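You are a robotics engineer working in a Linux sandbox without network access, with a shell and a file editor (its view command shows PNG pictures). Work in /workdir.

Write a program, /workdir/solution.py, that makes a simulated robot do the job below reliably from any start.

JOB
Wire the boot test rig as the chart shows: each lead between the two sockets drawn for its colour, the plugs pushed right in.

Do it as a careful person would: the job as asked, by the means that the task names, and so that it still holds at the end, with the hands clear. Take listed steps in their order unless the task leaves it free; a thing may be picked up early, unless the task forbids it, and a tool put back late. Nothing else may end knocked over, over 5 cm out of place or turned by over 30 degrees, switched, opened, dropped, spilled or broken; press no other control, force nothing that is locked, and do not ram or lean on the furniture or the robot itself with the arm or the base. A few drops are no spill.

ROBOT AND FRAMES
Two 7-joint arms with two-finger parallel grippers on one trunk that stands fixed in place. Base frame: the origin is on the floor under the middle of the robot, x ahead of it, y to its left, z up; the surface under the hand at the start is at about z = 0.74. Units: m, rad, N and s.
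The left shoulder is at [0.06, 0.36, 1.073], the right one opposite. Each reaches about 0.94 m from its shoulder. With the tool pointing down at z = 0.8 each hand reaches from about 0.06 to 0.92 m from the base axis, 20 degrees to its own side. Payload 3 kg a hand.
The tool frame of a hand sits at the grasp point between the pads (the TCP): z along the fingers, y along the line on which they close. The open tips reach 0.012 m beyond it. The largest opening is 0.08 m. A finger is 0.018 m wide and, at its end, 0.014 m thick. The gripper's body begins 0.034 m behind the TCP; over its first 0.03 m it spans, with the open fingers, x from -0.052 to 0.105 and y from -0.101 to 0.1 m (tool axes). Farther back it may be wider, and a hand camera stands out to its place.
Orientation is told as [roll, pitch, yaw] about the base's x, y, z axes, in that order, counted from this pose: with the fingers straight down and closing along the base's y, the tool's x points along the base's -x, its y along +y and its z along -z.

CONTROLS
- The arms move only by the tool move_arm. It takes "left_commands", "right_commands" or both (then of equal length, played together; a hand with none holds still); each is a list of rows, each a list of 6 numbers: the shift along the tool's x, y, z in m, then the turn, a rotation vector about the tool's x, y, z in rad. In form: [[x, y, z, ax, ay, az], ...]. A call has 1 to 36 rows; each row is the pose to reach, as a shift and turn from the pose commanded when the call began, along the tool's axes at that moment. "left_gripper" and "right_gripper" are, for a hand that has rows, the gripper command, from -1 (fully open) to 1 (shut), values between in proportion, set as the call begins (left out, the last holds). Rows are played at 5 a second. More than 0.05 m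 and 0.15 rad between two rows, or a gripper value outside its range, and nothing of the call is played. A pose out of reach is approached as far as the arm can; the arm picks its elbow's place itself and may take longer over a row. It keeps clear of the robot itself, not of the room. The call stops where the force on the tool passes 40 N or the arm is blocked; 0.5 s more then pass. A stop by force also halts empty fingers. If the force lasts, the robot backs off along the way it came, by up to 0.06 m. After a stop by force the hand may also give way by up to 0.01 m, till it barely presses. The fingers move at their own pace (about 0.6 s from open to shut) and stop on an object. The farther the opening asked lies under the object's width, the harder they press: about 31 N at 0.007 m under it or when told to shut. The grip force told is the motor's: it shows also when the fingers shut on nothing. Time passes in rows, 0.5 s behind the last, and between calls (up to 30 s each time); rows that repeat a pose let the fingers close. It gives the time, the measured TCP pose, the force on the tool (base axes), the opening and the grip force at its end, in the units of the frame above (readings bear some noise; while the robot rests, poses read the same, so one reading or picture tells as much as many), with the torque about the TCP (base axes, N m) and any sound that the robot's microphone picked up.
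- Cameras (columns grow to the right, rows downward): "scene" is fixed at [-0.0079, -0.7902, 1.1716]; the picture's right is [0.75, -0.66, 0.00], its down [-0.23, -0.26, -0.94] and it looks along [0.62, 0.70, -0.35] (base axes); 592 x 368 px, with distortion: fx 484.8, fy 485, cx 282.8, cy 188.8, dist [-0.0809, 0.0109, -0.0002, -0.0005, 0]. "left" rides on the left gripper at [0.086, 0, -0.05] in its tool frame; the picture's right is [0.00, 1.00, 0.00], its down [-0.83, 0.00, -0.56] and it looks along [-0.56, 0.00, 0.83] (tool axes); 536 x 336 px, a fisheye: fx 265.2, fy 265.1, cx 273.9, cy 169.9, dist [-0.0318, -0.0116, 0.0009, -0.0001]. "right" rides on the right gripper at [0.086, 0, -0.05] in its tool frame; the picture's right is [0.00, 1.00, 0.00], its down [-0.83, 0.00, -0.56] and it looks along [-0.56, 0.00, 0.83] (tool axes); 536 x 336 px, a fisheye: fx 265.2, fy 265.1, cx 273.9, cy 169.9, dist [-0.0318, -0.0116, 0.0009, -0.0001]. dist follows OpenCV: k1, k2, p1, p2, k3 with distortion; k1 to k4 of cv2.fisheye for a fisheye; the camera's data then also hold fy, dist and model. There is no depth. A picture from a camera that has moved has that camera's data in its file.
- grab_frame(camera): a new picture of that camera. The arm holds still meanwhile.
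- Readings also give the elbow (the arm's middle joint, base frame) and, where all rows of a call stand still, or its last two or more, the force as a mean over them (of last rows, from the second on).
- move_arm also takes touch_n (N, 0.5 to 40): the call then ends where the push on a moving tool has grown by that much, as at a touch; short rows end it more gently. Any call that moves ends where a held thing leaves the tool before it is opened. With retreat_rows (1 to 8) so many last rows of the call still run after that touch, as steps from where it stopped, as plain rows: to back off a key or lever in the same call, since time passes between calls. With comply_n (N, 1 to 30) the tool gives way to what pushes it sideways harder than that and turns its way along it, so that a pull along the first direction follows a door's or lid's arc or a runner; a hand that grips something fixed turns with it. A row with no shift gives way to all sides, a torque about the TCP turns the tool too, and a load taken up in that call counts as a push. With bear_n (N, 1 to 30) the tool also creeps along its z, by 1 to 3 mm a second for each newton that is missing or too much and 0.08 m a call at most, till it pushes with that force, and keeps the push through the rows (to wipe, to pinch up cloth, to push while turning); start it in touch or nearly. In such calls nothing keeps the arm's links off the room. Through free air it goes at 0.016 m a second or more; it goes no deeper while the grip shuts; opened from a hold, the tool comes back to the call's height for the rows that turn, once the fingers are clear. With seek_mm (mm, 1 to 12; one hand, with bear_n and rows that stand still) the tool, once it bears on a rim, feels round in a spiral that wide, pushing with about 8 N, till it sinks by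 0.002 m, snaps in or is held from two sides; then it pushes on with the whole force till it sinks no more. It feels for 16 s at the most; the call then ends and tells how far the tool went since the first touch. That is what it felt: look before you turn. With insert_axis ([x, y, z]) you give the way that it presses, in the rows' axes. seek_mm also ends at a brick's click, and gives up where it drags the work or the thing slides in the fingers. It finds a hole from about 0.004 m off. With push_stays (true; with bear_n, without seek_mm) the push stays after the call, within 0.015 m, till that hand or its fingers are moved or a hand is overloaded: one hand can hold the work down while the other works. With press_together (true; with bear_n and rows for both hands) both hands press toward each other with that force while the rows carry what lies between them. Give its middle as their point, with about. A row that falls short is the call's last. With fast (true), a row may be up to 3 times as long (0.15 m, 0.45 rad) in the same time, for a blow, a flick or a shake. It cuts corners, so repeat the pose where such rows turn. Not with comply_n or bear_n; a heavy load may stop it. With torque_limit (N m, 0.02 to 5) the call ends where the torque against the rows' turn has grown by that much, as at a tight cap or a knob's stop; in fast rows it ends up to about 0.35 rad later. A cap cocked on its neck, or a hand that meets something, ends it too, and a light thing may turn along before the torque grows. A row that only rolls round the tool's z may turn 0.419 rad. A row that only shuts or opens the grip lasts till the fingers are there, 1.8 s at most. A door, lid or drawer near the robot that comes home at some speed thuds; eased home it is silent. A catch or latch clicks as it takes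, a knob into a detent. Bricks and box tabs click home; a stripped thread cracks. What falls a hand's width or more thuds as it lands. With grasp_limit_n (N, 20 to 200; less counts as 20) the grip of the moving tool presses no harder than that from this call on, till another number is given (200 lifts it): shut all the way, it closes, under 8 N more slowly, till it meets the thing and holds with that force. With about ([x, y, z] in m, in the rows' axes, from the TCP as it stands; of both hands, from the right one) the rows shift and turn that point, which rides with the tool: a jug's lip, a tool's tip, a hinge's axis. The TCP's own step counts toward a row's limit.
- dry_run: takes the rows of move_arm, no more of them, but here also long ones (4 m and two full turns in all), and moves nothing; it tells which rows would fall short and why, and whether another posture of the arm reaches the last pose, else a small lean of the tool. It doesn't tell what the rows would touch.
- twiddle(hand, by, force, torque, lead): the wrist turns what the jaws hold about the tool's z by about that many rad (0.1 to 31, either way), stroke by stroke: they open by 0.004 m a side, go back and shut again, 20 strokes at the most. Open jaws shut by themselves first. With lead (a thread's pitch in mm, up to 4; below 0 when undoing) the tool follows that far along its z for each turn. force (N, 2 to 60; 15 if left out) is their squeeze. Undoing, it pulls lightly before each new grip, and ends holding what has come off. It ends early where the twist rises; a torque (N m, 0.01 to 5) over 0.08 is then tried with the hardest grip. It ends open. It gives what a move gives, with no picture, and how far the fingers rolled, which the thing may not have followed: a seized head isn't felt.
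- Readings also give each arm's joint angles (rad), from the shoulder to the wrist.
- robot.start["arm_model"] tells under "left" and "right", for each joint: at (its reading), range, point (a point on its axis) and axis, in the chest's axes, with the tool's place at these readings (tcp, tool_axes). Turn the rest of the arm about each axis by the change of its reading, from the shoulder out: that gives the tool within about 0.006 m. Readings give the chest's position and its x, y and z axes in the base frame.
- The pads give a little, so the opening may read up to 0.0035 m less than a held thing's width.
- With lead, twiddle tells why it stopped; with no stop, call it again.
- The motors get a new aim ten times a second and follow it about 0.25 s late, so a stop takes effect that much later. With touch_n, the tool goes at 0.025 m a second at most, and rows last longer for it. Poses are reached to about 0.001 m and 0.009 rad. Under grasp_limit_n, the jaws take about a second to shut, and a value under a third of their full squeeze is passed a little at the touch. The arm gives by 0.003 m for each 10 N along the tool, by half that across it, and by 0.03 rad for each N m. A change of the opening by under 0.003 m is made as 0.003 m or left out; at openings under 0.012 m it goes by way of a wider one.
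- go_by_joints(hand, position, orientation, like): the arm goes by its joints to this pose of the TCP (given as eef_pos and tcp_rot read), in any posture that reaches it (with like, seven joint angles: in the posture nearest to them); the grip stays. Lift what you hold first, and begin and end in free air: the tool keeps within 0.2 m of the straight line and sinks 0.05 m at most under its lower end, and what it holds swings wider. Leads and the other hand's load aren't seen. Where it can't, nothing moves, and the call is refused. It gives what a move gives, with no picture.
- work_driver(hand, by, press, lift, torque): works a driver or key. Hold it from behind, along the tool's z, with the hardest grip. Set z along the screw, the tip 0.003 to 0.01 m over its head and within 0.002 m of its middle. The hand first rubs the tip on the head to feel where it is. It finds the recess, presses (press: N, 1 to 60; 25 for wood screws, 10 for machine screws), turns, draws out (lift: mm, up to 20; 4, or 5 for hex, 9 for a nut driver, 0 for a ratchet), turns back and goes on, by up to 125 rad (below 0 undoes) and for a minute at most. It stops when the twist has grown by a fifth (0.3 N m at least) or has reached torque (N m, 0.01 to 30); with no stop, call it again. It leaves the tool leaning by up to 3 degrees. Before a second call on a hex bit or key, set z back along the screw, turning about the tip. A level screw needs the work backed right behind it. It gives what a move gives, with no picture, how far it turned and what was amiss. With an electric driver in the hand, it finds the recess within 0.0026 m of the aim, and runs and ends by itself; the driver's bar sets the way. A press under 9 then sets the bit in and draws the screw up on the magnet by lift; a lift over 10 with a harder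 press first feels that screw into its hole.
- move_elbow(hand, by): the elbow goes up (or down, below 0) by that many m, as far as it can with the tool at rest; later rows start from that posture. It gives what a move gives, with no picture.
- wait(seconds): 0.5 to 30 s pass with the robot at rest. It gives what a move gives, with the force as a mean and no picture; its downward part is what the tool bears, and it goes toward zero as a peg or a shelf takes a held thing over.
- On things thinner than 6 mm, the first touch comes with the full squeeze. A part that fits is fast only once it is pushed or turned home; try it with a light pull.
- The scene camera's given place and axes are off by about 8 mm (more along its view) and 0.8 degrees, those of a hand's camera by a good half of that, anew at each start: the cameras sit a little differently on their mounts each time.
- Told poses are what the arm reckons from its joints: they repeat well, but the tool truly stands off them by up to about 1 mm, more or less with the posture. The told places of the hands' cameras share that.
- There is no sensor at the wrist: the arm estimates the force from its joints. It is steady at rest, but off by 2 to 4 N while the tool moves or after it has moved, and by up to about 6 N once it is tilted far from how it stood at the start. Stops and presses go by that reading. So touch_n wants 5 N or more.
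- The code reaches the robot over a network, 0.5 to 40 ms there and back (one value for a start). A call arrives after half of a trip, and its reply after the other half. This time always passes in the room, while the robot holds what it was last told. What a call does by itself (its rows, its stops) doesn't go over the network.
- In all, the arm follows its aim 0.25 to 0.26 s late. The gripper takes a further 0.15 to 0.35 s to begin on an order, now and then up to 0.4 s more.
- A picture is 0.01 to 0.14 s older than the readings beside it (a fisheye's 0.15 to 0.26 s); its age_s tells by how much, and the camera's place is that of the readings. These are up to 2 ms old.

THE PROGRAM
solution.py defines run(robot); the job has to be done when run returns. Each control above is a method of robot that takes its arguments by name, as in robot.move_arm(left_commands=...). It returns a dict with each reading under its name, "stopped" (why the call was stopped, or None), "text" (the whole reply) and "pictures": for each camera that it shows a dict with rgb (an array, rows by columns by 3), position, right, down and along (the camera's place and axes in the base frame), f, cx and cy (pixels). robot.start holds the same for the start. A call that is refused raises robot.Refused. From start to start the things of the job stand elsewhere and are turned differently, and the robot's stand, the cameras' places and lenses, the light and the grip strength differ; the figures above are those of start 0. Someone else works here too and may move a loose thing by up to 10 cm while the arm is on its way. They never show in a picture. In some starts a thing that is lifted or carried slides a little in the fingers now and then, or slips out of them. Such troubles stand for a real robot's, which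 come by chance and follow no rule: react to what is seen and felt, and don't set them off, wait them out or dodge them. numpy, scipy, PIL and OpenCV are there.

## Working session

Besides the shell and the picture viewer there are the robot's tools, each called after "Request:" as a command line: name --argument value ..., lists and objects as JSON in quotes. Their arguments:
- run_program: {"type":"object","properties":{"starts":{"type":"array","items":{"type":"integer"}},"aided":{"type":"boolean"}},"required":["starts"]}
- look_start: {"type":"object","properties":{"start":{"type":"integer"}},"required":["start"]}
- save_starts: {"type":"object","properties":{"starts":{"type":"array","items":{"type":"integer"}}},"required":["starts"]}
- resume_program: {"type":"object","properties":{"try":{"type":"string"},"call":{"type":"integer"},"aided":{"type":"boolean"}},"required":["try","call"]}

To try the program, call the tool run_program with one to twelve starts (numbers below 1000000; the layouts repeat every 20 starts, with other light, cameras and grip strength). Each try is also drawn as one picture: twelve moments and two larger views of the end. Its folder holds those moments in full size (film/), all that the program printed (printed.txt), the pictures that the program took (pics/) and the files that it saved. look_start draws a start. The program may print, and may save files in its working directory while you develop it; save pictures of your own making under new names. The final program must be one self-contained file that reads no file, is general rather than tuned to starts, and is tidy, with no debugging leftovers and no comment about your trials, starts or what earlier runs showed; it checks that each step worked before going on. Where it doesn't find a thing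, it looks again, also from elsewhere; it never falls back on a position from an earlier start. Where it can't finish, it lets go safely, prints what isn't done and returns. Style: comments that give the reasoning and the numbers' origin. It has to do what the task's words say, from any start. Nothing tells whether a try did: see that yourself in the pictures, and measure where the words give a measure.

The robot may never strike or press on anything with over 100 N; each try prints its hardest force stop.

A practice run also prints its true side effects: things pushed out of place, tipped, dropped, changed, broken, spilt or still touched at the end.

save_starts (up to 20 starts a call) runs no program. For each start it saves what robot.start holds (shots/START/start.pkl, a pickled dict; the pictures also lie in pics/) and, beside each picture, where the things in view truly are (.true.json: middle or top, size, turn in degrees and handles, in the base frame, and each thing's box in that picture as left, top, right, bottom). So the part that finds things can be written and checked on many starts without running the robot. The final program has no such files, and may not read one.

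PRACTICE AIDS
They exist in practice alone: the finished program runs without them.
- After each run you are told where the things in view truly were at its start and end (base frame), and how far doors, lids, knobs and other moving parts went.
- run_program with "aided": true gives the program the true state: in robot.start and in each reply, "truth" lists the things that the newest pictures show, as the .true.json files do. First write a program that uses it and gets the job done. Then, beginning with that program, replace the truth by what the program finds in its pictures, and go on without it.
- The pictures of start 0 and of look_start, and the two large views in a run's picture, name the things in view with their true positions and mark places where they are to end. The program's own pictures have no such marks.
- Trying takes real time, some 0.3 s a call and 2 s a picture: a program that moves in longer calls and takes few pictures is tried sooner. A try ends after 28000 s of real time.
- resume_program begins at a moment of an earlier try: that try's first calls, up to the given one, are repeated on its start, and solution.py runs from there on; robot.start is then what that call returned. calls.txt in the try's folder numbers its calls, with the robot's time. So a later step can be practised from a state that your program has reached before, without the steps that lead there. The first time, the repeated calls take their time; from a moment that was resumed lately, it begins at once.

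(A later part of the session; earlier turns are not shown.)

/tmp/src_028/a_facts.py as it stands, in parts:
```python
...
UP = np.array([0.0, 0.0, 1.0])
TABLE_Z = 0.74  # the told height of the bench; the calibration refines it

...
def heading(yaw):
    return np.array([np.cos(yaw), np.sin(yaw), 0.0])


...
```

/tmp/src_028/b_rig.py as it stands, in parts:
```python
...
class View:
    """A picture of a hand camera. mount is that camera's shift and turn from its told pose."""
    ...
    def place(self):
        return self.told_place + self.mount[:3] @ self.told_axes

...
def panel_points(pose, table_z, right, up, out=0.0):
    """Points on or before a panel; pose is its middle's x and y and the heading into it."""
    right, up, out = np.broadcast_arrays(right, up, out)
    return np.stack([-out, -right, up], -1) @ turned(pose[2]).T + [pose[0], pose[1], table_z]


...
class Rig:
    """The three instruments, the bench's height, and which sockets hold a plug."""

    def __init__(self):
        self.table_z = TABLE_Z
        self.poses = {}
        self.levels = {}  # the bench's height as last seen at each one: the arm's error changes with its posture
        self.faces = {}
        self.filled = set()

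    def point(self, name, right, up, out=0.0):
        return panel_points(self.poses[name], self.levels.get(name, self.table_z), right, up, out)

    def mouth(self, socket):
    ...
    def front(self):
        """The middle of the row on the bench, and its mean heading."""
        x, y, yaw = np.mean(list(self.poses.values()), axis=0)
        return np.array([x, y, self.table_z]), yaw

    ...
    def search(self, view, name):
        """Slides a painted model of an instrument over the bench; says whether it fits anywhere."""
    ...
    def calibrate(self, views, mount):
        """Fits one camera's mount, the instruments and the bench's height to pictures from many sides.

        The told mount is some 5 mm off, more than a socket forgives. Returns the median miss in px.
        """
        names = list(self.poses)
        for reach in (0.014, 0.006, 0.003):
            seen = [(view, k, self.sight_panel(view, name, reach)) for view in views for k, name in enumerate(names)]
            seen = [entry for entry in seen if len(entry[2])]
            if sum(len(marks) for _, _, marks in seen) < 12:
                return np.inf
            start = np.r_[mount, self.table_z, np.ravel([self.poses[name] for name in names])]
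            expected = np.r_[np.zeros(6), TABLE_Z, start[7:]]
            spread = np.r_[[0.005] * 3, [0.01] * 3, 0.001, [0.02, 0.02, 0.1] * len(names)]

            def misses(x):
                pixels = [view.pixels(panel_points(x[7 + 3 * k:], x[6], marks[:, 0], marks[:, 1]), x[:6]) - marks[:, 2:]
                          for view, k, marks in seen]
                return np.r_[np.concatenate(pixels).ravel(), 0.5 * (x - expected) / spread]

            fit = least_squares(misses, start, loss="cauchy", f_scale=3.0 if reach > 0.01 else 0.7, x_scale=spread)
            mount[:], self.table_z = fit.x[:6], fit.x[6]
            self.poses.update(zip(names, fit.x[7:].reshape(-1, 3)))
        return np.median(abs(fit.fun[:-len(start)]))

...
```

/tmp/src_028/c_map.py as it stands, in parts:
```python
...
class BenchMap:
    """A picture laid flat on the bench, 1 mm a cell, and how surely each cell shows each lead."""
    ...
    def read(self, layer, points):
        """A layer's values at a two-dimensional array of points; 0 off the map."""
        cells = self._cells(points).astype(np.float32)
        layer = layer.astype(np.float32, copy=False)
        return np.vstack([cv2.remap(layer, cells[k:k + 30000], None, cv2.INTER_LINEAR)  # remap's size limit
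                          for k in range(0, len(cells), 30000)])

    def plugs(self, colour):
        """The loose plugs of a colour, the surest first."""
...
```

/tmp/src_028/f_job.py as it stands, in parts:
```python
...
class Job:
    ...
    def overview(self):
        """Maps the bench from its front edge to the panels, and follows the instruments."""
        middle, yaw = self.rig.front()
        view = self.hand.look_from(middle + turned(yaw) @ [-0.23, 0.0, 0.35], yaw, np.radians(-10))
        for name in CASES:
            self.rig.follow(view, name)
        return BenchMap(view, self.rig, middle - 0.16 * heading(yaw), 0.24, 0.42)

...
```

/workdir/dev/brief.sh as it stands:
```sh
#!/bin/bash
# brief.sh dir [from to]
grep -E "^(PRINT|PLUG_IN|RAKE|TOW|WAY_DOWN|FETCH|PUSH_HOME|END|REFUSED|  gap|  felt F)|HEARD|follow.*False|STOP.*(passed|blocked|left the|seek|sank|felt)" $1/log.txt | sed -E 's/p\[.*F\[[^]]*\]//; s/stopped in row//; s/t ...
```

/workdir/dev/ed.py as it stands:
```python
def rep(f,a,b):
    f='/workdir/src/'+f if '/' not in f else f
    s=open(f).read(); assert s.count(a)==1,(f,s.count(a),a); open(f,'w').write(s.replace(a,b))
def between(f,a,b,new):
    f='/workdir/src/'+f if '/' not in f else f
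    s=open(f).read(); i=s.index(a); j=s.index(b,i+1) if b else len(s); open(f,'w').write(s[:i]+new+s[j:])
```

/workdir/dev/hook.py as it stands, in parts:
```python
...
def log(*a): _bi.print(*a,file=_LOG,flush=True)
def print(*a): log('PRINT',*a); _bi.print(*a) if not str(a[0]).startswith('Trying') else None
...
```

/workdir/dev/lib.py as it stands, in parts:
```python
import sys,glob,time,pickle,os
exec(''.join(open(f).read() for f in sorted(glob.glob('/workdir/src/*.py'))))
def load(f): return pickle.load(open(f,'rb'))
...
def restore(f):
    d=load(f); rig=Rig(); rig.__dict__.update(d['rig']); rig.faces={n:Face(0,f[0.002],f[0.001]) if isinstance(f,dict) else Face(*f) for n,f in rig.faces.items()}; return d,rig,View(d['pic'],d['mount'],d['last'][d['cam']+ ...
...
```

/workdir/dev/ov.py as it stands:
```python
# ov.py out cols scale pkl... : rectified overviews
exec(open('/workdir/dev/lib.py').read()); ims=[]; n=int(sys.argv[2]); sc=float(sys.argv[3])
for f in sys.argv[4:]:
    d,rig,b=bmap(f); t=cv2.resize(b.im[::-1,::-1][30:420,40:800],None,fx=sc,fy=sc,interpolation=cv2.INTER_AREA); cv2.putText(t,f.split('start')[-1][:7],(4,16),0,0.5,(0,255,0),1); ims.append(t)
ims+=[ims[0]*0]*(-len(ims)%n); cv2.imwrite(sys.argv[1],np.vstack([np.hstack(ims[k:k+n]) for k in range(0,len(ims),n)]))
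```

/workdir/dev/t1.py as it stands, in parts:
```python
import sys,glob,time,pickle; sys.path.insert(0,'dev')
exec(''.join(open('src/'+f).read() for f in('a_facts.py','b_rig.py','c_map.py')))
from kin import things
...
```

```bash
cd /workdir && python - <<'P'
exec(open('dev/ed.py').read())
import re
rep('a_facts.py','TABLE_Z = 0.74  # the told height of the bench; the calibration refines it','TABLE_Z = 0.74  # as told; the fingers feel the bench within 1 mm of it, better than pictures tell')
rep('b_rig.py','''    """The three instruments, the bench's height, and which sockets hold a plug."""

    def __init__(self):
        self.table_z = TABLE_Z
''','''    """The three instruments, and which sockets hold a plug."""

    def __init__(self):
''')
between('b_rig.py','        """Fits one camera\'s mount, the instruments and','        names = list(self.poses)','''        """Fits one camera's mount and the instruments' poses to pictures from many sides.

        The told mount is some 5 mm off, more than a socket forgives. Returns the median miss in px.
        """
''')
between('b_rig.py','            start = np.r_[mount, self.table_z,','        return np.median(abs(fit.fun','''            start = np.r_[mount, np.ravel([self.poses[name] for name in names])]
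            expected = np.r_[np.zeros(6), start[6:]]
            spread = np.r_[[0.005] * 3, [0.01] * 3, [0.02, 0.02, 0.1] * len(names)]

            def misses(x):
                pixels = [view.pixels(panel_points(x[6 + 3 * k:], TABLE_Z, marks[:, 0], marks[:, 1]), x[:6]) - marks[:, 2:]
                          for view, k, marks in seen]
                return np.r_[np.concatenate(pixels).ravel(), 0.5 * (x - expected) / spread]

            fit = least_squares(misses, start, loss="cauchy", f_scale=3.0 if reach > 0.01 else 0.7, x_scale=spread)
            mount[:] = fit.x[:6]
            self.poses.update(zip(names, fit.x[6:].reshape(-1, 3)))
''')
import glob
for f in glob.glob('src/*.py'):
    s=open(f).read(); s=re.sub(r'(self\.rig|bench\.rig|self|rig)\.table_z','TABLE_Z',s).replace('table_z','level'); open(f,'w').write(s)
P
grep -n "level\b" src/*.py | cut -c1-140 | head -20
cat > dev/cal2.py <<'P'
exec(open('/workdir/dev/lib.py').read())
from multiprocessing import Pool
def one(dr):
    out=dr[5:]
    for side in('left','right'):
        ds=[load(f) for f in sorted(glob.glob(f'{dr}/s*_{side}_calibrate.pkl'))]
        rig=Rig(); rig.poses={k:v.copy() for k,v in ds[-1]['rig']['poses'].items()}; mount=np.zeros(6)
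        r=rig.calibrate([View(d['pic'],mount,0.08) for d in ds],mount)
        E=[[],[]]
        for f in sorted(glob.glob(f'{dr}/s*_{side}_close_view.pkl'))[:3]:
            d,rg,view=restore(f)
            for k,m in enumerate((d['mount'],mount)):
                v=View(d['pic'],m,0.08); b=BenchMap(v,rg,np.r_[v.place()[:2]+0.02*heading(rg.front()[1])[:2],0.74],0.18,0.22)
                if k==0: continue
                for c in('red','yellow','black'):
                    for p in b.plugs(c):
                        T=[t for t in d['truth'] if t['name'].startswith(c) and 'plug' in t['name']]
                        if not T or p.score<0.9 or np.linalg.norm(p.middle[:2]-v.place()[:2])>0.08: continue
                        t=min(T,key=lambda t:np.linalg.norm(t['centre']-p.middle)); e=(t['centre']-p.middle-0.0035*heading(p.yaw))[:2]*1000
                        if abs(e).max()<8:E[k].append(e)
        out+=f' | {side[0]} {r:.2f} {np.round(np.mean(E[1],0),1) if E[1] else None}'
    return out
print('\n'.join(Pool(4).map(one,sys.argv[1:])))
P
python dev/cal2.py runs/028_start* runs/019_start10
```

```text
src/b_rig.py:74:def panel_points(pose, level, right, up, out=0.0):
src/b_rig.py:77:    return np.stack([-out, -right, up], -1) @ turned(pose[2]).T + [pose[0], pose[1], level]
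src/b_rig.py:85:def face_grid(name, pose, level, cell, spare=0.0):
src/b_rig.py:89:    return panel_points(pose, level, *np.meshgrid(np.arange(-half, half + 1) * cell, np.arange(0.004, case.height, cell)))
src/b_rig.py:237:            likeness, pose, level = max((self._fit_face(view, name, start) for start in starts), key=lambda fit: fit[0])
src/b_rig.py:239:                self.poses[name], self.levels[name] = pose, level
src/b_rig.py:258:        """Refines a pose and the level under it; returns the correlation too."""
src/b_rig.py:267:            *place, level = start + change @ steps
src/b_rig.py:268:            seen = view.print_at(face_grid(name, place, level, FINE), FINE)
src/b_rig.py:270:            return 0.003 * ((level - TABLE_Z) / 0.002) ** 2 - likeness * min(1.0, 3 * (seen != 0).mean())
src/c_map.py:63:        self.level = TABLE_Z + 0.005  # the plugs' axes are 4 and 6 mm high
src/c_map.py:64:        grid = np.stack(np.meshgrid(xs, ys, [self.level], indexing="ij"), -1)[:, :, 0]
src/c_map.py:112:        return self.camera + (points - self.camera) * (self.camera[2] - self.level) / drop
028_start0 | l 0.10 [0.2 0.2] | r 0.08 [-0.2  0.3]
028_start1 | l 0.11 [-0.3 -0.1] | r 0.12 [-0.1  0.4]
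028_start10 | l 0.11 [-0.5 -0.1] | r 0.06 [-0.9  0.3]
028_start13 | l 0.06 [-0.7 -1.3] | r 0.06 [-1.1  1.3]
028_start17 | l 0.13 [-0.  0.] | r 0.12 [-0.3  0.6]
028_start19 | l 0.14 [-0.4  0.2] | r 0.11 [-1.2  0.9]
028_start2 | l 0.11 [-0.3 -0.7] | r 0.08 [-0.6  0.1]
028_start3 | l 0.16 [-0.9  0. ] | r 0.15 [-0.6  1.2]
028_start4 | l 0.09 [-0.8 -1. ] | r 0.20 [-0.4  1. ]
028_start6 | l 0.10 [-1.   0.1] | r 0.07 [-0.1  1.5]
028_start7 | l 0.11 [0.8 0.2] | r 0.05 [-0.5  1.2]
028_start9 | l 0.15 [-1.1 -1.6] | r 0.10 [-0.3 -0.3]
019_start10 | l 0.11 [-0.8 -0.3] | r 0.15 [-1.1  0.8]
```

```bash
cd /workdir && cat > dev/rk.py <<'P'
import sys,re,numpy as np
P=lambda l:np.array(eval(re.search(r' p(\[[^]]*\])',l).group(1)))
for d in sys.argv[1:]:
    L=open(d+'/log.txt').read().split('\n'); out=[]
    for i,l in enumerate(L):
        if l.startswith('RAKE'):
            k=next((j for j in range(i,i+10) if "'touch_n': 6.0" in L[j]),None)
            if k is None: continue
            if ' n2  p' in L[k+1]: k+=1
            if "'touch_n': 10" not in L[k+1]: continue
            a,b=P(L[k]),P(L[k+1]); col=l.split()[1][1:]; xy=np.array(eval(re.search(r'(\[[^]]*\])',l).group(1)))
            lean=eval(re.search(r'(\[[^]]*\])',L[i+1] if L[i+1].startswith('TOUCH') else L[i+2]).group(1))[4]
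            nx=[m for m in L[k:] if re.match(r'(  no plug_in|PLUG_IN|RAKE|TOW) <'+col,m)][:2]
            ds=[np.linalg.norm(np.array(eval(re.search(r'(\[[^]]*\])',m).group(1)))-xy) for m in nx]
            nxt=next((m[:3] for m in L[k:] if re.match('PLUG_IN|RAKE|TOW|FETCH',m)),'')
            n=int(re.search(r' n(\d+)',L[k+1]).group(1))
            out.append(f"{col[0]}{'L' if lean>0.1 else ''} z{(a[2]-b[2])*-1000:+.1f} go{np.linalg.norm(a-b)*1000:.0f}/{5*n-7}{'STOP' if 'STOP' in L[k+1] else ''} mv{ds[0]*1000:.0f}>{nxt}")
    if out: print(d[-7:],' | '.join(out))
P
python dev/rk.py runs/028_start* runs/019_start* runs/016_start*
```

```text
_start0 r z+0.8 go77/78 mv39>TOW
_start1 b z+0.6 go50/48 mv47>RAK | b z+0.7 go21/23 mv15>PLU | r z+0.7 go22/23 mv16>PLU
start10 rL z+0.9 go55/53 mv51>PLU
start17 rL z+1.8 go17/68STOP mv13>RAK | rL z+1.4 go22/53STOP mv19>RAK | r z+1.3 go37/38 mv31>PLU
start19 b z+0.5 go43/43 mv34>PLU
_start2 b z+0.7 go77/78 mv76>PLU | r z+1.0 go25/23 mv18>PLU
_start3 bL z+4.1 go70/73 mv60>PLU
_start4 b z+0.9 go21/23 mv16>TOW | rL z+0.2 go27/68STOP mv19>RAK | r z-0.2 go11/48STOP mv2>RAK | rL z+0.1 go2/53STOP mv1>RAK | rL z+0.9 go62/63 mv47>TOW | r z+1.6 go66/68 mv45>TOW
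_start6 r z+0.9 go27/28 mv17>PLU
_start7 r z+1.1 go36/38 mv31>PLU | b z+0.8 go32/33 mv21>TOW
_start9 yL z+0.7 go82/83 mv77>PLU
start10 rL z+0.9 go56/58 mv53>PLU
start14 b z+1.3 go75/73 mv71>PLU
start16 bL z+1.2 go76/83STOP mv65>PLU
start17 rL z+1.7 go27/63STOP mv24>RAK | r z+0.8 go43/43 mv38>PLU
start18 r z+0.7 go38/38 mv30>TOW
_start4 b z+1.1 go22/23 mv15>RAK | bL z+1.0 go54/53 mv51>RAK | b z+1.0 go22/23 mv12>TOW | r z+1.0 go45/43 mv39>PLU
_start6 r z+1.2 go27/28 mv17>PLU | bL z+1.1 go57/63STOP mv52>PLU
_start7 r z+1.1 go36/38 mv31>PLU
_start9 bL z+1.0 go56/53 mv53>TOW
```

```bash
cd /workdir && for s in 10 9; do echo == $s; dev/brief.sh runs/028_start$s 1 45; done
```

```text
== 10

PRINT order red yellow black white
RAKE <red [0.508, -0.196] 120 s1.15 n50>  right 
PLUG_IN <red [0.457, -0.202] 132 s1.14 n50>  right (supply +) +snap@124.8
PLUG_IN <red [0.561, -0.163] 1 s0.95 n28>  right (ammeter A) +snap@203.0
PLUG_IN <yellow [0.416, -0.062] -114 s1.18 n50>  left (ammeter COM) back +snap@283.3
PLUG_IN <yellow [0.332, -0.044] -125 s1.19 n29>  left (dock +) +snap@361.1
TOW <black [0.408, -0.119] -81 s0.96 n47> cable left 
PLUG_IN <black [0.372, 0.034] -144 s1.20 n41>  left (supply -) +snap@511.2
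TOW <black [0.49, -0.113] -18 s0.68 n50> underpass left 
TOW <black [0.309, -0.065] -92 s0.93 n45> cable left 
FETCH [0.359, 0.198] left 
! the fingers missed the lead, or caught another one too
FETCH [0.382, 0.174] left 
FETCH [0.351, 0.093] left 
FETCH [0.383, 0.104] left 
FETCH [0.453, 0.097] left 
! the fingers missed the lead, or caught another one too
FETCH [0.452, 0.062] left 
WAY_DOWN 0.7547
PLUG_IN <white [0.328, -0.137] 80 s1.13 n46>  right (supply USB) +snap@1178.2
TOW <white [0.375, -0.145] 74 s1.09 n50> body right 
WAY_DOWN 0.7521
TOW <white [0.394, -0.149] 50 s1.10 n50> underpass right 
  #541 1254.2 r n17 {'touch_n': 6.0}  T[-0.06, -0.02, 0.23] w0.0129  STOP 14 (right): LIMIT 40 N 
PLUG_IN <white [0.434, -0.075] 2 s1.14 n27>  right (dock USB) +snap@1344.4
FETCH [0.414, 0.079] left 
TOW <black [0.42, 0.075] 43 s0.68 n50> body left 
WAY_DOWN 0.7521
TOW <black [0.39, 0.045] 157 s0.69 n36> underpass left 
! the fingers missed the lead, or caught another one too
TOW <black [0.392, 0.046] 160 s0.71 n36> body left 
WAY_DOWN 0.7521
TOW <black [0.403, -0.122] -82 s0.75 n39> body left 
WAY_DOWN 0.7521
FETCH [0.381, -0.052] left 
WAY_DOWN 0.7521
END sim 1805.3 calls 783 cpu 74
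== 9

PRINT order black red white yellow
TOW <black [0.545, 0.107] -91 s1.16 n44> body left 
PLUG_IN <black [0.592, -0.102] -38 s1.01 n46>  left (dock -) +snap@168.9
PLUG_IN <black [0.629, 0.088] 23 s1.10 n25>  left (supply -) +snap@234.2
PLUG_IN <red [0.537, -0.03] 59 s1.16 n50>  right (supply +) +snap@311.4
TOW <red [0.643, 0.006] 37 s1.16 n27> neck} right 
PLUG_IN <red [0.567, 0.024] -26 s0.98 n25>  right (ammeter A) +snap@437.6
PLUG_IN <white [0.448, -0.123] 116 s1.14 n49>  right (supply USB) +snap@510.9
TOW <white [0.482, -0.11] 117 s1.13 n50> body right 
! a finger came down on something thicker than a cable
PLUG_IN <white [0.508, -0.136] 39 s1.14 n50>  right (dock USB) back +snap@615.4
PLUG_IN <yellow [0.438, -0.017] -107 s1.04 n47>  left (dock +) back
WAY_DOWN 0.7551
! the left hand stopped:  23 (left hand): touch
TOW <yellow [0.554, -0.125] -5 s1.04 n22> body left 
TOW <yellow [0.546, -0.195] -24 s1.09 n30> underpass left 
TOW <yellow [0.511, 0.086] 73 s1.09 n50> body left 
PLUG_IN <yellow [0.581, -0.05] 29 s1.02 n50>  left (ammeter COM) back +snap@915.6
RAKE <yellow [0.625, -0.089] -82 s1.16 n44>  left 
PLUG_IN <yellow [0.548, -0.083] -111 s1.16 n47>  left (dock +) +snap@1009.8
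PRINT All eight plugs are home.
END sim 1055.5 calls 447 cpu 46
```

```bash
cd /workdir && python dev/ov.py v/a.png 4 0.45 $(ls runs/028_start10/s*overview.pkl | head -16)
```

```text
(no output)
```

View /workdir/v/a.png

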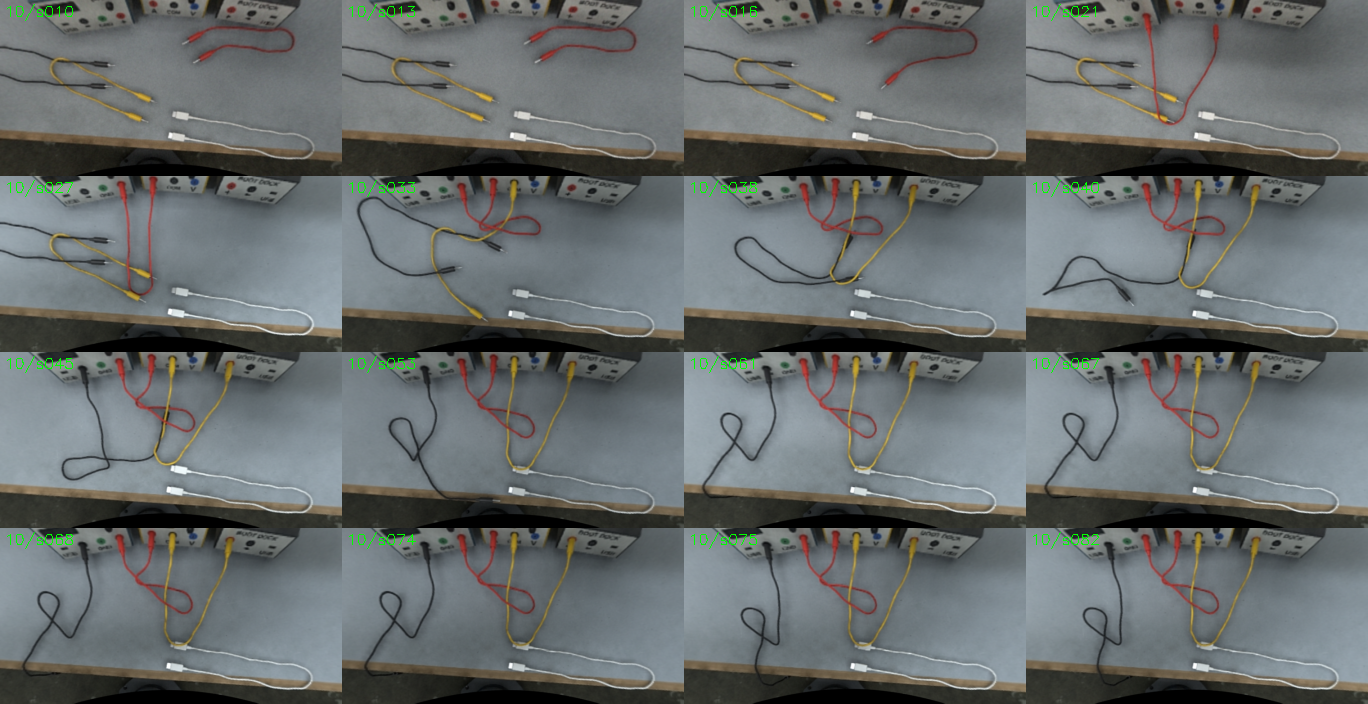

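```bash
cd /workdir && sed -n 1,275p src/c_map.py
```

```text
# ----------------------------------------------------------------------------
# The leads on the bench.
# ----------------------------------------------------------------------------

# middle: of the body, on the bench; yaw: where the pin points; cable: points along it, from the body on.
Plug = namedtuple("Plug", "colour middle yaw score cable")
TRACE_STEP = 0.005


def outline_weights(shape):
    """Points (ahead, left) round a plug's middle, weighted for its colour (+) or against it (-)."""
    front, side = shape.length / 2, shape.width / 2
    # The USB shell may shine as white as its body; a pin is too thin to matter.
    beyond = shape.pin + 0.001 if shape is USB else 0.0008
    patches = (((-front + 0.0008, front - 0.0008), (0.001, side - 0.0008), 0.75),
               ((-front - SLEEVE, -front - 0.001), (0.0008, 0.0016), 0.15),
               ((-front - SLEEVE - 0.008, -front - SLEEVE), (0.0005, 0.0005), 0.10),
               ((-front, front), (side + 0.001, side + 0.003), -0.35),
               ((-front - 0.007, -front - 0.0008), (0.0046, side + 0.001), -0.30),
               ((front + beyond, front + beyond + 0.006), (0.001, side), -0.35))
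    points, weights = [], []
    for ahead, left, weight in patches:
        half = lattice(ahead, left, step=0.002)
        points += [half, half * [1, -1]]
        weights += [weight / (2 * len(half))] * (2 * len(half))
    return np.vstack(points), np.array(weights, np.float32)


def placed(points, poses):
    """Points (ahead, left) set down at each pose (x, y, yaw): poses by points by 2."""
    poses = np.atleast_2d(poses)[:, None]
    c, s = np.cos(poses[..., 2]), np.sin(poses[..., 2])
    return np.stack([poses[..., 0] + c * points[:, 0] - s * points[:, 1],
                     poses[..., 1] + s * points[:, 0] + c * points[:, 1]], -1)


def without_specks(mask):
    """A mask rid of grain and dirt."""
    _, labels, stats, _ = cv2.connectedComponentsWithStats(mask.astype(np.uint8))
    return ((labels > 0) & (stats[labels, cv2.CC_STAT_AREA] > 20)).astype(np.uint8)


def distinct(plugs):
    """The likely ones of these plugs that don't overlap a better one, the surest first."""
    kept = []
    for plug in sorted(plugs, key=lambda plug: -plug.score):
        offsets = [abs((plug.middle - other.middle) @ turned(other.yaw)) for other in kept]
        if plug.score > 0.62 and all(ahead > 0.026 or left > 0.010 for ahead, left, _ in offsets):
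            kept.append(plug)
    return kept


class BenchMap:
    """A picture laid flat on the bench, 1 mm a cell, and how surely each cell shows each lead."""

    CELL = 0.001

    def __init__(self, view, rig, middle, half_x, half_y):
        self.rig, self.camera = rig, view.place()
        self.corner = middle[:2] - [half_x, half_y]
        xs, ys = (np.arange(0, 2 * half, self.CELL) + start for half, start in zip((half_x, half_y), self.corner))
        self.level = TABLE_Z + 0.005  # the plugs' axes are 4 and 6 mm high
        grid = np.stack(np.meshgrid(xs, ys, [self.level], indexing="ij"), -1)[:, :, 0]
        self.seen = view.sees(grid) & ~self._hidden(grid.shape[:2])
        rgb = cv2.GaussianBlur(view.colours(grid), (0, 0), 0.6) + 1.0

        # The strip before the panels is surely bench: its grey takes out the colour cast.
        front, yaw = rig.front()
        out = (front - grid) @ heading(yaw)
        strip = self.seen & (out > 0.02) & (out < 0.25)
        if strip.sum() < 1000:
            raise Setback("too little of the bench is in view")
        rgb /= np.median(rgb[strip], axis=0)
        red, green, blue = np.moveaxis(rgb, 2, 0)
        light = rgb.mean(2)
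        tint = (rgb.max(2) - rgb.min(2)) / (light + 0.15)
        grey = self.seen & (tint < 0.2) & (light > 0.55)
        self.bench = self._bench(grey) & self.seen

        # Shadows and vignetting: compare each cell with the bare bench round it.
        bare = grey & self.bench
        for blur in (25, 10):
            weight = bare.astype(np.float32)
            around = ((cv2.GaussianBlur(light * weight, (0, 0), blur) + 1e-3)
                      / (cv2.GaussianBlur(weight, (0, 0), blur) + 1e-3))
            bare = grey & self.bench & (abs(light / around - 1) < 0.17)
        contrast = light / around

        # The limits lie midway between each lead and its nearest rival: the wooden
        # rim (18 mm wide) for red and yellow, shadows for black, the bench for white.
        self.open_top = self.seen & (out > -0.005) & (cv2.dilate(self.bench.astype(np.uint8), disc(15)) > 0)
        redness, yellowness = (red - green) / (red + green), (green - blue) / (green + blue)
        yellowness += 0.1 * (cv2.erode(self.bench.astype(np.uint8), disc(3)) > 0)  # no wood there
        self.paint = {
            "red": ramp(redness, 0.24, 0.42) * self.seen,
            "yellow": ramp(yellowness, 0.29, 0.50) * ramp(redness, 0.34, 0.24) * ramp(red / around, 0.6, 0.9) * self.seen,
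            "black": ramp(contrast, 0.68, 0.47) * ramp(tint, 0.35, 0.22) * self.seen,
            "white": ramp(contrast, 1.10, 1.26) * ramp(tint, 0.40, 0.25) * self.seen,
        }
        # A thin cable blurs into the bench, but on the bench any tint gives it away.
        self.tinted = (cv2.erode(self.bench.astype(np.uint8), disc(3)) > 0) & (tint > 0.33)
        self.dark = (green / around < 0.72).astype(np.uint8)  # in green, red and black have 0.4, yellow has 1.0
        self.gleam = np.minimum(contrast, rgb.min(2) / around + 0.1).astype(np.float32) * self.seen

    def _cells(self, points):
        return ((points[..., :2] - self.corner) / self.CELL)[..., ::-1]

    def _flat(self, points):
        """Where points over the bench show on the map."""
        drop = np.maximum(self.camera[2] - points[..., 2:], 0.01)
        return self.camera + (points - self.camera) * (self.camera[2] - self.level) / drop

    def _hidden(self, shape):
        """Where the instruments and their plugs cover the bench, with 3 mm to spare."""
        mask = np.zeros(shape, np.uint8)
        for name, right0, right1, out0, out1, height in self.rig.blocks():
            low = SOCKET_HEIGHT - 0.007 if out1 > 0 else 0.0
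            corners = self.rig.point(name, *np.meshgrid([right0, right1], [low, height], [out0, out1])).reshape(-1, 3)
            cv2.fillConvexPoly(mask, cv2.convexHull(np.rint(self._cells(self._flat(corners))).astype(np.int32)), 1)
        return cv2.dilate(mask, disc(3)) > 0

    @staticmethod
    def _bench(grey):
        """The convex hull of the largest grey area, once the cables across it are bridged."""
        solid = cv2.morphologyEx(grey.astype(np.uint8), cv2.MORPH_OPEN, disc(4))
        solid = cv2.morphologyEx(solid, cv2.MORPH_CLOSE, disc(7))
        outlines, _ = cv2.findContours(solid, cv2.RETR_EXTERNAL, cv2.CHAIN_APPROX_SIMPLE)
        if not outlines:
            raise Setback("the bench is not in view")
        return cv2.fillConvexPoly(np.zeros_like(solid), cv2.convexHull(max(outlines, key=cv2.contourArea)), 1) > 0

    def read(self, layer, points):
        """A layer's values at a two-dimensional array of points; 0 off the map."""
        cells = self._cells(points).astype(np.float32)
        layer = layer.astype(np.float32, copy=False)
        return np.vstack([cv2.remap(layer, cells[k:k + 30000], None, cv2.INTER_LINEAR)  # remap's size limit
                          for k in range(0, len(cells), 30000)])

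    def plugs(self, colour):
        """The loose plugs of a colour, the surest first."""
        # Bridges what hides a plug's colour: the sheen on its back, or a cable across it.
        crossing = cv2.dilate(sum(paint for other, paint in self.paint.items() if other != colour), disc(1))
        narrow, wide = (cv2.morphologyEx(self.paint[colour], cv2.MORPH_CLOSE, disc(size)) for size in (2, 5))
        paint = np.maximum(narrow if colour == "black" else self.paint[colour], np.minimum(wide, crossing))
        points, weights = outline_weights(SHAPES[colour])

        def scores(poses):
            return self.read(paint, placed(points, poses)) @ weights

        # Only a plug's body, not a 4 mm cable, fills a 7 mm square.
        thick = ((cv2.blur(paint, (7, 7)) > 0.75) & self.open_top).astype(np.uint8)
        count, labels = cv2.connectedComponents(cv2.dilate(thick, disc(3)))
        yaws = np.radians(np.arange(0, 360, 10))
        found = []
        for label in range(1, count):
            spots = np.argwhere(labels[::3, ::3] == label) * 3 * self.CELL + self.corner
            if not 12 < len(spots) < 1500:
                continue
            poses = np.c_[np.repeat(spots, len(yaws), axis=0), np.tile(yaws, len(spots))]
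            rough = scores(poses)
            for _ in range(2):  # a lead's two plugs may lie side by side
                if rough.max() < 0.35:
                    break
                first = poses[rough.argmax()]
                both_ways = [self._settle(colour, scores, first + [0, 0, turn]) for turn in (0, np.pi)]
                found.append(max(both_ways, key=lambda plug: plug.score))
                rough[np.linalg.norm(poses[:, :2] - first[:2], axis=1) < 0.010] = 0
        return distinct(found)

    def _settle(self, colour, scores, pose):
        """Refines a pose; a cable that leaves the rear end tells the plug's direction."""
        scale = np.array([0.002, 0.002, 0.1])
        fit = minimize(lambda x: -scores(pose + x * scale)[0], np.zeros(3), method="Nelder-Mead",
                       options={"initial_simplex": np.vstack([np.zeros(3), np.eye(3)]), "xatol": 0.03})
        x, y, yaw = pose + fit.x * scale
        middle = np.array([x, y, TABLE_Z])
        stiff = np.arange(0, SHAPES[colour].length / 2 + SLEEVE, TRACE_STEP)
        cable = self._trace(colour, [middle - back * heading(yaw) for back in stiff], yaw + np.pi, 0.25)
        bonus = 0.15 * np.clip((len(cable) - 7) / 4, 0, 1)  # a pin ends after 7 points at most
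        if SHAPES[colour] is BANANA:
            bonus += self._pin(middle, yaw)
        return Plug(colour, middle, wrapped(yaw), bonus - fit.fun, cable)

    def _pin(self, middle, yaw):
        """From -0.1 to 0.1, by how brightly a line of metal stands out before a banana plug's body."""
        ahead, left = np.meshgrid(BANANA.length / 2 + np.arange(0.003, 0.013, 0.001), np.arange(-4, 5) * 0.001)
        lines = self.read(self.gleam, placed(np.c_[ahead.ravel(), left.ravel()], (*middle[:2], yaw))).reshape(ahead.shape)
        excess = lines[2:7].max(0) - np.maximum(lines[0], lines[-1])
        return 0.2 * ramp(np.median(excess), 0.03, 0.2) - 0.1

    def _trace(self, colour, path, way, length):
        """Goes on from the end of a path along the cable, also under a crossing one."""
        probe = np.c_[np.arange(0.003, 0.016, 0.001), np.zeros(13)]
        bends = np.radians(np.arange(-30, 31, 3))
        sure = len(path)
        while len(path) < min(length / TRACE_STEP, sure + 4):
            poses = np.c_[np.tile(path[-1][:2], (len(bends), 1)), way + bends]
            support = self.read(self.paint[colour], placed(probe, poses)).mean(1) - 0.15 * abs(bends)
            way += bends[support.argmax()]
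            path.append(path[-1] + TRACE_STEP * heading(way))
            if self.read(self.paint[colour], path[-1][None, None])[0, 0] > 0.3:
                sure = len(path)
        return np.array(path[:sure])

    def _strands(self, colour):
        """The cells of a lead on the bench."""
        return without_specks((self.paint[colour] > 0.4) & self.open_top)

    def _points(self, mask):
        cells = np.argwhere(mask)
        return np.c_[cells * self.CELL + self.corner, np.full(len(cells), TABLE_Z)]

    def contacts(self, one, other):
        """The points at which two leads touch or cross."""
        return self._points(self._strands(one) & cv2.dilate(self._strands(other), disc(8)))

    def lies_on(self, light, dark):
        """Whether the light lead cuts the dark one in two anywhere. Hues run together at a crossing; brightness doesn't."""
        count, labels = cv2.connectedComponents(without_specks(self.dark & cv2.dilate(self._strands(dark), disc(12))))
        pieces_near = sum(cv2.dilate((labels == label).astype(np.uint8), disc(5)) for label in range(1, count))
        return without_specks(cv2.dilate(self._strands(light), disc(5)) & (pieces_near > 1)).any()

    def cable_ends(self, colour):
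        """The longest run of a cable on the bench, from each end that may be loose, in the guise of plugs."""
        runs, ways = [], np.radians(np.arange(0, 180, 10))
        probe = lattice((-0.01, 0.01), (0, 0), step=self.CELL)
        for point in self._points(self._strands(colour) & (self.paint[colour] > 0.7))[::60]:
            poses = np.c_[np.tile(point[:2], (len(ways), 1)), ways]
            way = ways[self.read(self.paint[colour], placed(probe, poses)).sum(1).argmax()]
            ahead, back = (self._trace(colour, [point], way + turn, 0.6) for turn in (0, np.pi))
            run = np.vstack([ahead[::-1], back[1:]])
            runs.append(run[self.read(self.open_top, run[None])[0] > 0.5])
        run = max(runs, key=len, default=[])
        ends = [Plug(colour, cable[0], np.arctan2(*(cable[0] - cable[3])[1::-1]), 0.0, cable)
                for cable in (run, run[::-1]) if len(run) > 12]
        for mouth, yaw in map(self.rig.mouth, self.rig.filled.intersection(CHART[colour])):
            sleeve = self._flat(mouth - 0.045 * heading(yaw))
            ends = sorted(ends, key=lambda end: np.linalg.norm(end.middle - sleeve))[1:]
        return ends

    def is_crossed(self, plug):
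        """Whether another lead lies across a plug. It then shows on both flanks too, which a sheen doesn't."""
        shape = SHAPES[plug.colour]
        ahead = np.arange(-shape.length / 2, shape.length / 2, self.CELL)
        lines = np.vstack([placed(np.c_[ahead, np.full_like(ahead, left)], (*plug.middle[:2], plug.yaw))
                           for left in (-shape.width / 2, 0.0, shape.width / 2)])
        return any(self.read(paint, lines).max(1).min() > 0.5 for colour, paint in self.paint.items() if colour != plug.colour)

    def last_underpass(self, plug, farthest):
        """How far from a plug its cable last runs under another lead, or None: there, that lead's colour replaces its own."""
        along = np.arange(SHAPES[plug.colour].length / 2, farthest, self.CELL)
        points = np.array([np.interp(along, np.arange(len(plug.cable)) * TRACE_STEP, axis) for axis in plug.cable.T]).T[None]
        others = np.max([self.read(paint, points)[0] for colour, paint in self.paint.items() if colour != plug.colour], axis=0)
        hidden = (others > 0.4) & (self.read(cv2.dilate(self.paint[plug.colour], disc(1)), points)[0] < 0.3)
        return along[hidden].max() if hidden.any() else None

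    def _cover(self, plug, points):
        """The cells of a plug and of so many points of its cable, with 3 mm for blur and shadows."""
        shape = SHAPES[plug.colour]
        mask = np.zeros(self.seen.shape, np.uint8)
        front, side = shape.length / 2 + 0.003, shape.width / 2 + 0.003
        body = placed(np.array([(-front, -side), (-front, side), (front, side), (front, -side)]),
                      (*plug.middle[:2], plug.yaw))
        cv2.fillConvexPoly(mask, np.rint(self._cells(body[0])).astype(np.int32), 1)
        tip = plug.middle + heading(plug.yaw) * (shape.length / 2 + shape.pin)
        for line, width in ((plug.cable[:points], 0.012), ([plug.middle, tip], 2 * side if shape is USB else 0.01)):
            cv2.polylines(mask, [np.rint(self._cells(np.array(line))).astype(np.int32)], False, 1, int(width / self.CELL))
        return mask > 0

    def _others(self, plug, points):
        """The cells of anything but so many points of this plug and its cable."""
        taken = (self.tinted | (sum(self.paint.values()) > 0.6)) & self.open_top
        if points:
            taken &= ~self._cover(plug, points)
```

```bash
cd /workdir && grep -E "^(TOW <black|FETCH|TOUCH_DOWN|LAY_DOWN|PRINT Try)" runs/028_start10/log.txt | sed -n 6,36p | cut -c1-70; python - <<'P'
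exec(open('/workdir/dev/lib.py').read())
d,rig,v=restore('runs/028_start10/s053_left_overview.pkl'); print(rig.front())
for f in sorted(glob.glob('runs/028_start10/s*overview.pkl'))[8:15]:
    print(f[-22:-14],[(np.round(t['centre'],3).tolist()) for t in load(f)['truth'] if t['name']=='black test plug'])
P
python dev/ov.py v/a.png 2 0.9 runs/028_start10/s0{45,53,61,75}_left_overview.pkl
```

```text
TOW <black [0.408, -0.119] -81 s0.96 n47 err -1.5 -0.4 z6.9 -1d t80> (
TOUCH_DOWN [0.4, 0.005, 0.752, -1.676, 0.0] 0.0130 -0.0060
LAY_DOWN [0.39, 0.165, 0.752, -1.676, 0.0]
TOUCH_DOWN [0.377, 0.038, 0.755, -2.513, 0.436] 0.0210
TOW <black [0.49, -0.113] -18 s0.68 n50 err -0.6 0.7 z5.9 -1d t90> ((d
TOUCH_DOWN [0.403, -0.073, 0.752, -1.158, 0.0] 0.0130 -0.0060
LAY_DOWN [0.34, 0.029, 0.752, -1.758, 0.0]
TOW <black [0.309, -0.065] -92 s0.93 n45 err 0.1 0.3 z5.9 1d t90> ((do
TOUCH_DOWN [0.326, 0.04, 0.752, -2.329, 0.0] 0.0130 -0.0060
LAY_DOWN [0.398, 0.235, 0.752, -2.529, 0.0]
FETCH [0.359, 0.198] left 
TOUCH_DOWN [0.359, 0.198, 0.752, 2.487, 0.0] 0.0130 -0.0060
PRINT Trying again: the fingers missed the lead, or caught another one
FETCH [0.382, 0.174] left 
TOUCH_DOWN [0.382, 0.174, 0.752, 2.579, 0.0] 0.0130 -0.0060
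LAY_DOWN [0.462, 0.076, 0.752, 2.579, 0.0]
FETCH [0.351, 0.093] left 
TOUCH_DOWN [0.351, 0.093, 0.752, 2.941, 0.0] 0.0130 -0.0060
LAY_DOWN [0.461, 0.075, 0.752, 2.941, 0.0]
FETCH [0.383, 0.104] left 
TOUCH_DOWN [0.383, 0.104, 0.752, 2.963, 0.0] 0.0130 -0.0060
LAY_DOWN [0.461, 0.075, 0.752, 2.963, 0.0]
FETCH [0.453, 0.097] left 
TOUCH_DOWN [0.453, 0.097, 0.752, 1.348, 0.0] 0.0130 -0.0060
PRINT Trying again: the fingers missed the lead, or caught another one
FETCH [0.452, 0.062] left 
TOUCH_DOWN [0.452, 0.062, 0.755, 1.488, 0.436] 0.0130 -0.0060
LAY_DOWN [0.381, 0.077, 0.755, 1.488, 0.436]
TOUCH_DOWN [0.327, -0.144, 0.755, 1.39, 0.436] 0.0250
TOUCH_DOWN [0.375, -0.145, 0.752, 1.29, 0.0] 0.0250 0.0045
LAY_DOWN [0.394, -0.229, 0.752, -0.168, 0.0]
(array([ 0.58840845, -0.12645909,  0.74      ]), np.float64(-0.014503687498095089))
s045_lef [[0.568, 0.053, 0.774], [0.493, -0.113, 0.746]]
s053_lef [[0.568, 0.053, 0.774], [0.309, -0.069, 0.746]]
s061_lef [[0.568, 0.054, 0.774], [0.308, 0.213, 0.64]]
s067_lef [[0.568, 0.054, 0.774], [0.308, 0.213, 0.64]]
s068_lef [[0.568, 0.054, 0.774], [0.302, 0.209, 0.633]]
s074_lef [[0.568, 0.054, 0.774], [0.302, 0.209, 0.633]]
s075_lef [[0.568, 0.053, 0.774], [0.287, 0.084, 0.601]]
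```

View /workdir/v/a.png

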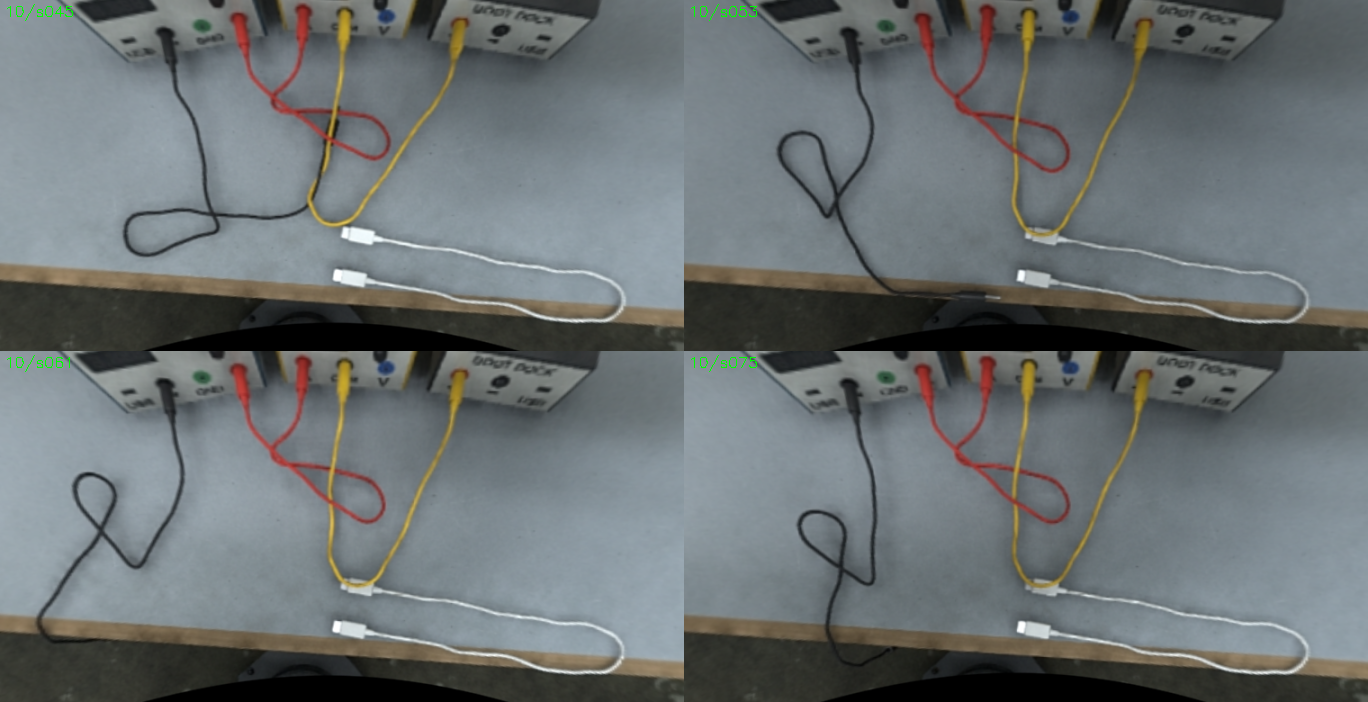

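```bash
cd /workdir && sed -n 275,300p src/c_map.py; grep -E -B3 -A12 "no plug_in <black \[0.309" runs/028_start10/log.txt | grep -v "#" | cut -c1-150 | head -12; cat > dev/ld.py <<'P'
# where towed plugs land, in the frame of the release (ahead = toward the plug)
import sys,re,pickle,numpy as np
A=lambda l:np.array(eval(re.search(r'(\[[^]]*\])',l).group(1)))
W=lambda a:(a+np.pi)%(2*np.pi)-np.pi
R=[]
for d in sys.argv[1:]:
    L=open(d+'/log.txt').read().split('\n')
    for i,l in enumerate(L):
        if l.startswith('TOW') and 'body' not in l:
            col=l.split()[1][1:]; p=A(l); e=next((k for k in range(i+1,len(L)) if L[k].startswith('ADVANCE')),None)
            if e is None: continue
            seg=L[i:e]; td=[A(m) for m in seg if m.startswith('TOUCH_DOWN')]; ld=[A(m) for m in seg if m.startswith('LAY_DOWN')]
            if not ld: R.append((0,d[-7:]+' '+col+' missed')); continue
            td,ld=td[0],ld[0]; ch=p-td[:2]; rev=np.pi*(np.cos(np.arctan2(ch[1],ch[0])-td[3])<0)
            f=next(m.split()[-1] for m in L[e:] if 'PIC' in m); T=[t for t in pickle.load(open(f'{d}/{f}.pkl','rb'))['truth'] if t['name'].startswith(col) and 'plug' in t['name'] and abs(t['centre'][2]-.774)>.004]
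            if not T: continue
            h=np.array([np.cos(ld[3]+rev),np.sin(ld[3]+rev)]); t=min(T,key=lambda t:np.linalg.norm(t['centre'][:2]-ld[:2]-np.linalg.norm(ch)*h)); c2=t['centre'][:2]-ld[:2]
            nxt=next((m[:3] for m in L[e:] if re.match('PLUG_IN|RAKE|TOW|FETCH',m)),'')
            R.append((np.linalg.norm(ch),f"{d[-7:]} {col[:3]} {'U' if 'underp' in l else ' '} chord {np.linalg.norm(ch)*1000:.0f}@{np.degrees(W(np.arctan2(ch[1],ch[0])-td[3]-rev)):.0f} -> {np.linalg.norm(c2)*1000:.0f}@{np.degrees(W(np.arctan2(c2[1],c2[0])-ld[3]-rev)):.0f} trail@{np.degrees(W(np.arctan2(*(td-ld)[1::-1])-ld[3]-rev)):.0f} {'SNAG' if any(m.startswith('WAY_D') for m in seg) else ''} >{nxt}"))
for _,s in sorted(R): print(s)
P
python dev/ld.py runs/028_start*
```

```text
            taken &= ~self._cover(plug, points)
            beside = self.open_top & ~self._cover(plug, 1)  # a plug's sheen and shadow pass for white and black
            for colour in self.paint.keys() - {plug.colour}:
                taken |= (self.paint[colour] > 0.7) & (beside | (colour in ("red", "yellow")))
        return without_specks(taken)

    def free_room(self, plug=None, points=0):
        """Each cell's distance from those."""
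        return cv2.distanceTransform(1 - self._others(plug, points), cv2.DIST_L2, 5) * self.CELL

    def other_plugs(self, plug):
        """The cells of things beside this plug that are thicker than a cable."""
        thick = sum(cv2.morphologyEx((paint > 0.5).astype(np.uint8), cv2.MORPH_OPEN, disc(4)) for paint in self.paint.values())
        return (thick > 0) & ~self._cover(plug, 1)


def plug_gap(view, rig, socket, colour):
    """How far a plug stands out of its socket, by its body's rear shoulder; None if none is there."""
    shape, (name, label) = SHAPES[colour], socket
    cell = 0.0005
    outs = np.arange(0.008, shape.length + shape.pin + 0.012, cell)
    sides = np.arange(-0.015, 0.0151, cell)
    out, side = np.meshgrid(outs, sides, indexing="ij")
    rgb = view.colours(rig.point(name, CASES[name].marks[label].right + side, SOCKET_HEIGHT, out))
    bench = np.median(view.colours(rig.point(name, side * 5, 0.0, out + 0.03)), axis=(0, 1))
    red, green, blue = np.moveaxis((rgb + 1.0) / bench, 2, 0)
CLOSE_VIEW [0.309, -0.065, 0.74]
  no plug_in <black [0.309, -0.065] -92 s0.93 n45 err 0.1 0.3 z5.9 1d t90>  clear 0.137 room 0.041
  no tow <black [0.309, -0.065] -92 s0.93 n45 err 0.1 0.3 z5.9 1d t90> underpass_pinches clear 0.137 room 0.041
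  no tow <black [0.309, -0.065] -92 s0.93 n45 err 0.1 0.3 z5.9 1d t90> body_pinches clear 0.137 room 0.041
  no tow <black [0.309, -0.065] -92 s0.93 n45 err 0.1 0.3 z5.9 1d t90> {'farthest': 0.072} clear 0.137 room 0.041
  no rake <black [0.309, -0.065] -92 s0.93 n45 err 0.1 0.3 z5.9 1d t90>  clear 0.137 room 0.041
TOW <black [0.309, -0.065] -92 s0.93 n45 err 0.1 0.3 z5.9 1d t90> ((dock -)) cable_pinches left 
TOUCH_DOWN [0.326, 0.04, 0.752, -2.329, 0.0] 0.0130 -0.0060
LAY_DOWN [0.398, 0.235, 0.752, -2.529, 0.0]
_start4 red missed
start10 black missed
_start2 yel   chord 34@1 -> 39@0 trail@99  >PLU
_start0 red   chord 35@3 -> 46@7 trail@-91  >PLU
start13 yel   chord 35@6 -> 37@171 trail@72  >TOW
_start4 bla   chord 35@1 -> 39@-7 trail@83  >PLU
start13 bla   chord 35@0 -> 40@-13 trail@46  >PLU
start13 yel   chord 35@1 -> 17@165 trail@111  >PLU
start10 whi U chord 35@1 -> 34@-4 trail@-95  >PLU
_start9 red   chord 39@0 -> 65@23 trail@-6  >PLU
start13 whi   chord 40@-0 -> 32@24 trail@-102  >PLU
_start0 bla   chord 40@-2 -> 43@2 trail@26  >PLU
start19 red   chord 40@-0 -> 73@15 trail@-69  >PLU
start17 whi U chord 45@21 -> 42@5 trail@59  >PLU
start17 whi U chord 50@-1 -> 47@-3 trail@-96  >PLU
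_start2 whi U chord 50@2 -> 51@-3 trail@-96  >PLU
_start7 bla   chord 50@7 -> 53@5 trail@92  >PLU
_start7 bla   chord 50@4 -> 43@-22 trail@-79  >TOW
start19 yel U chord 58@-36 -> 70@-13 trail@-159  >TOW
_start1 bla   chord 60@-6 -> 58@-6 trail@80  >PLU
_start1 bla   chord 60@9 -> 47@-2 trail@-101  >PLU
start17 yel U chord 64@-0 -> 71@-4 trail@90  >PLU
start17 bla   chord 65@-0 -> 101@6 trail@-48  >PLU
_start3 yel   chord 69@-4 -> 99@14 trail@83  >TOW
_start6 yel U chord 76@-64 -> 76@-82 trail@-64  >PLU
start17 yel U chord 79@-24 -> 145@-9 trail@-24 SNAG >PLU
_start4 red   chord 87@23 -> 88@23 trail@24  >PLU
_start7 bla   chord 94@7 -> 46@-33 trail@6  >TOW
start10 bla U chord 96@42 -> 103@-7 trail@42  >TOW
start13 yel U chord 100@-8 -> 153@-20 trail@-8  >PLU
_start4 yel   chord 100@31 -> 111@8 trail@31  >PLU
start13 red   chord 105@-7 -> 113@2 trail@-7  >PLU
start10 bla   chord 106@34 -> 93@-21 trail@35  >FET
start10 bla   chord 124@10 -> 134@-3 trail@10  >PLU
_start9 yel U chord 127@-24 -> 155@14 trail@-24  >TOW
_start4 red U chord 134@13 -> 136@13 trail@13  >RAK
_start4 red   chord 172@-7 -> 310@2 trail@-7 SNAG >FET
_start4 red   chord 194@5 -> 350@16 trail@5 SNAG >TOW
_start0 yel   chord 213@-39 -> 326@-77 trail@-39 SNAG >PLU
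_start1 bla   chord 220@-4 -> 240@-5 trail@-4  >TOW
```

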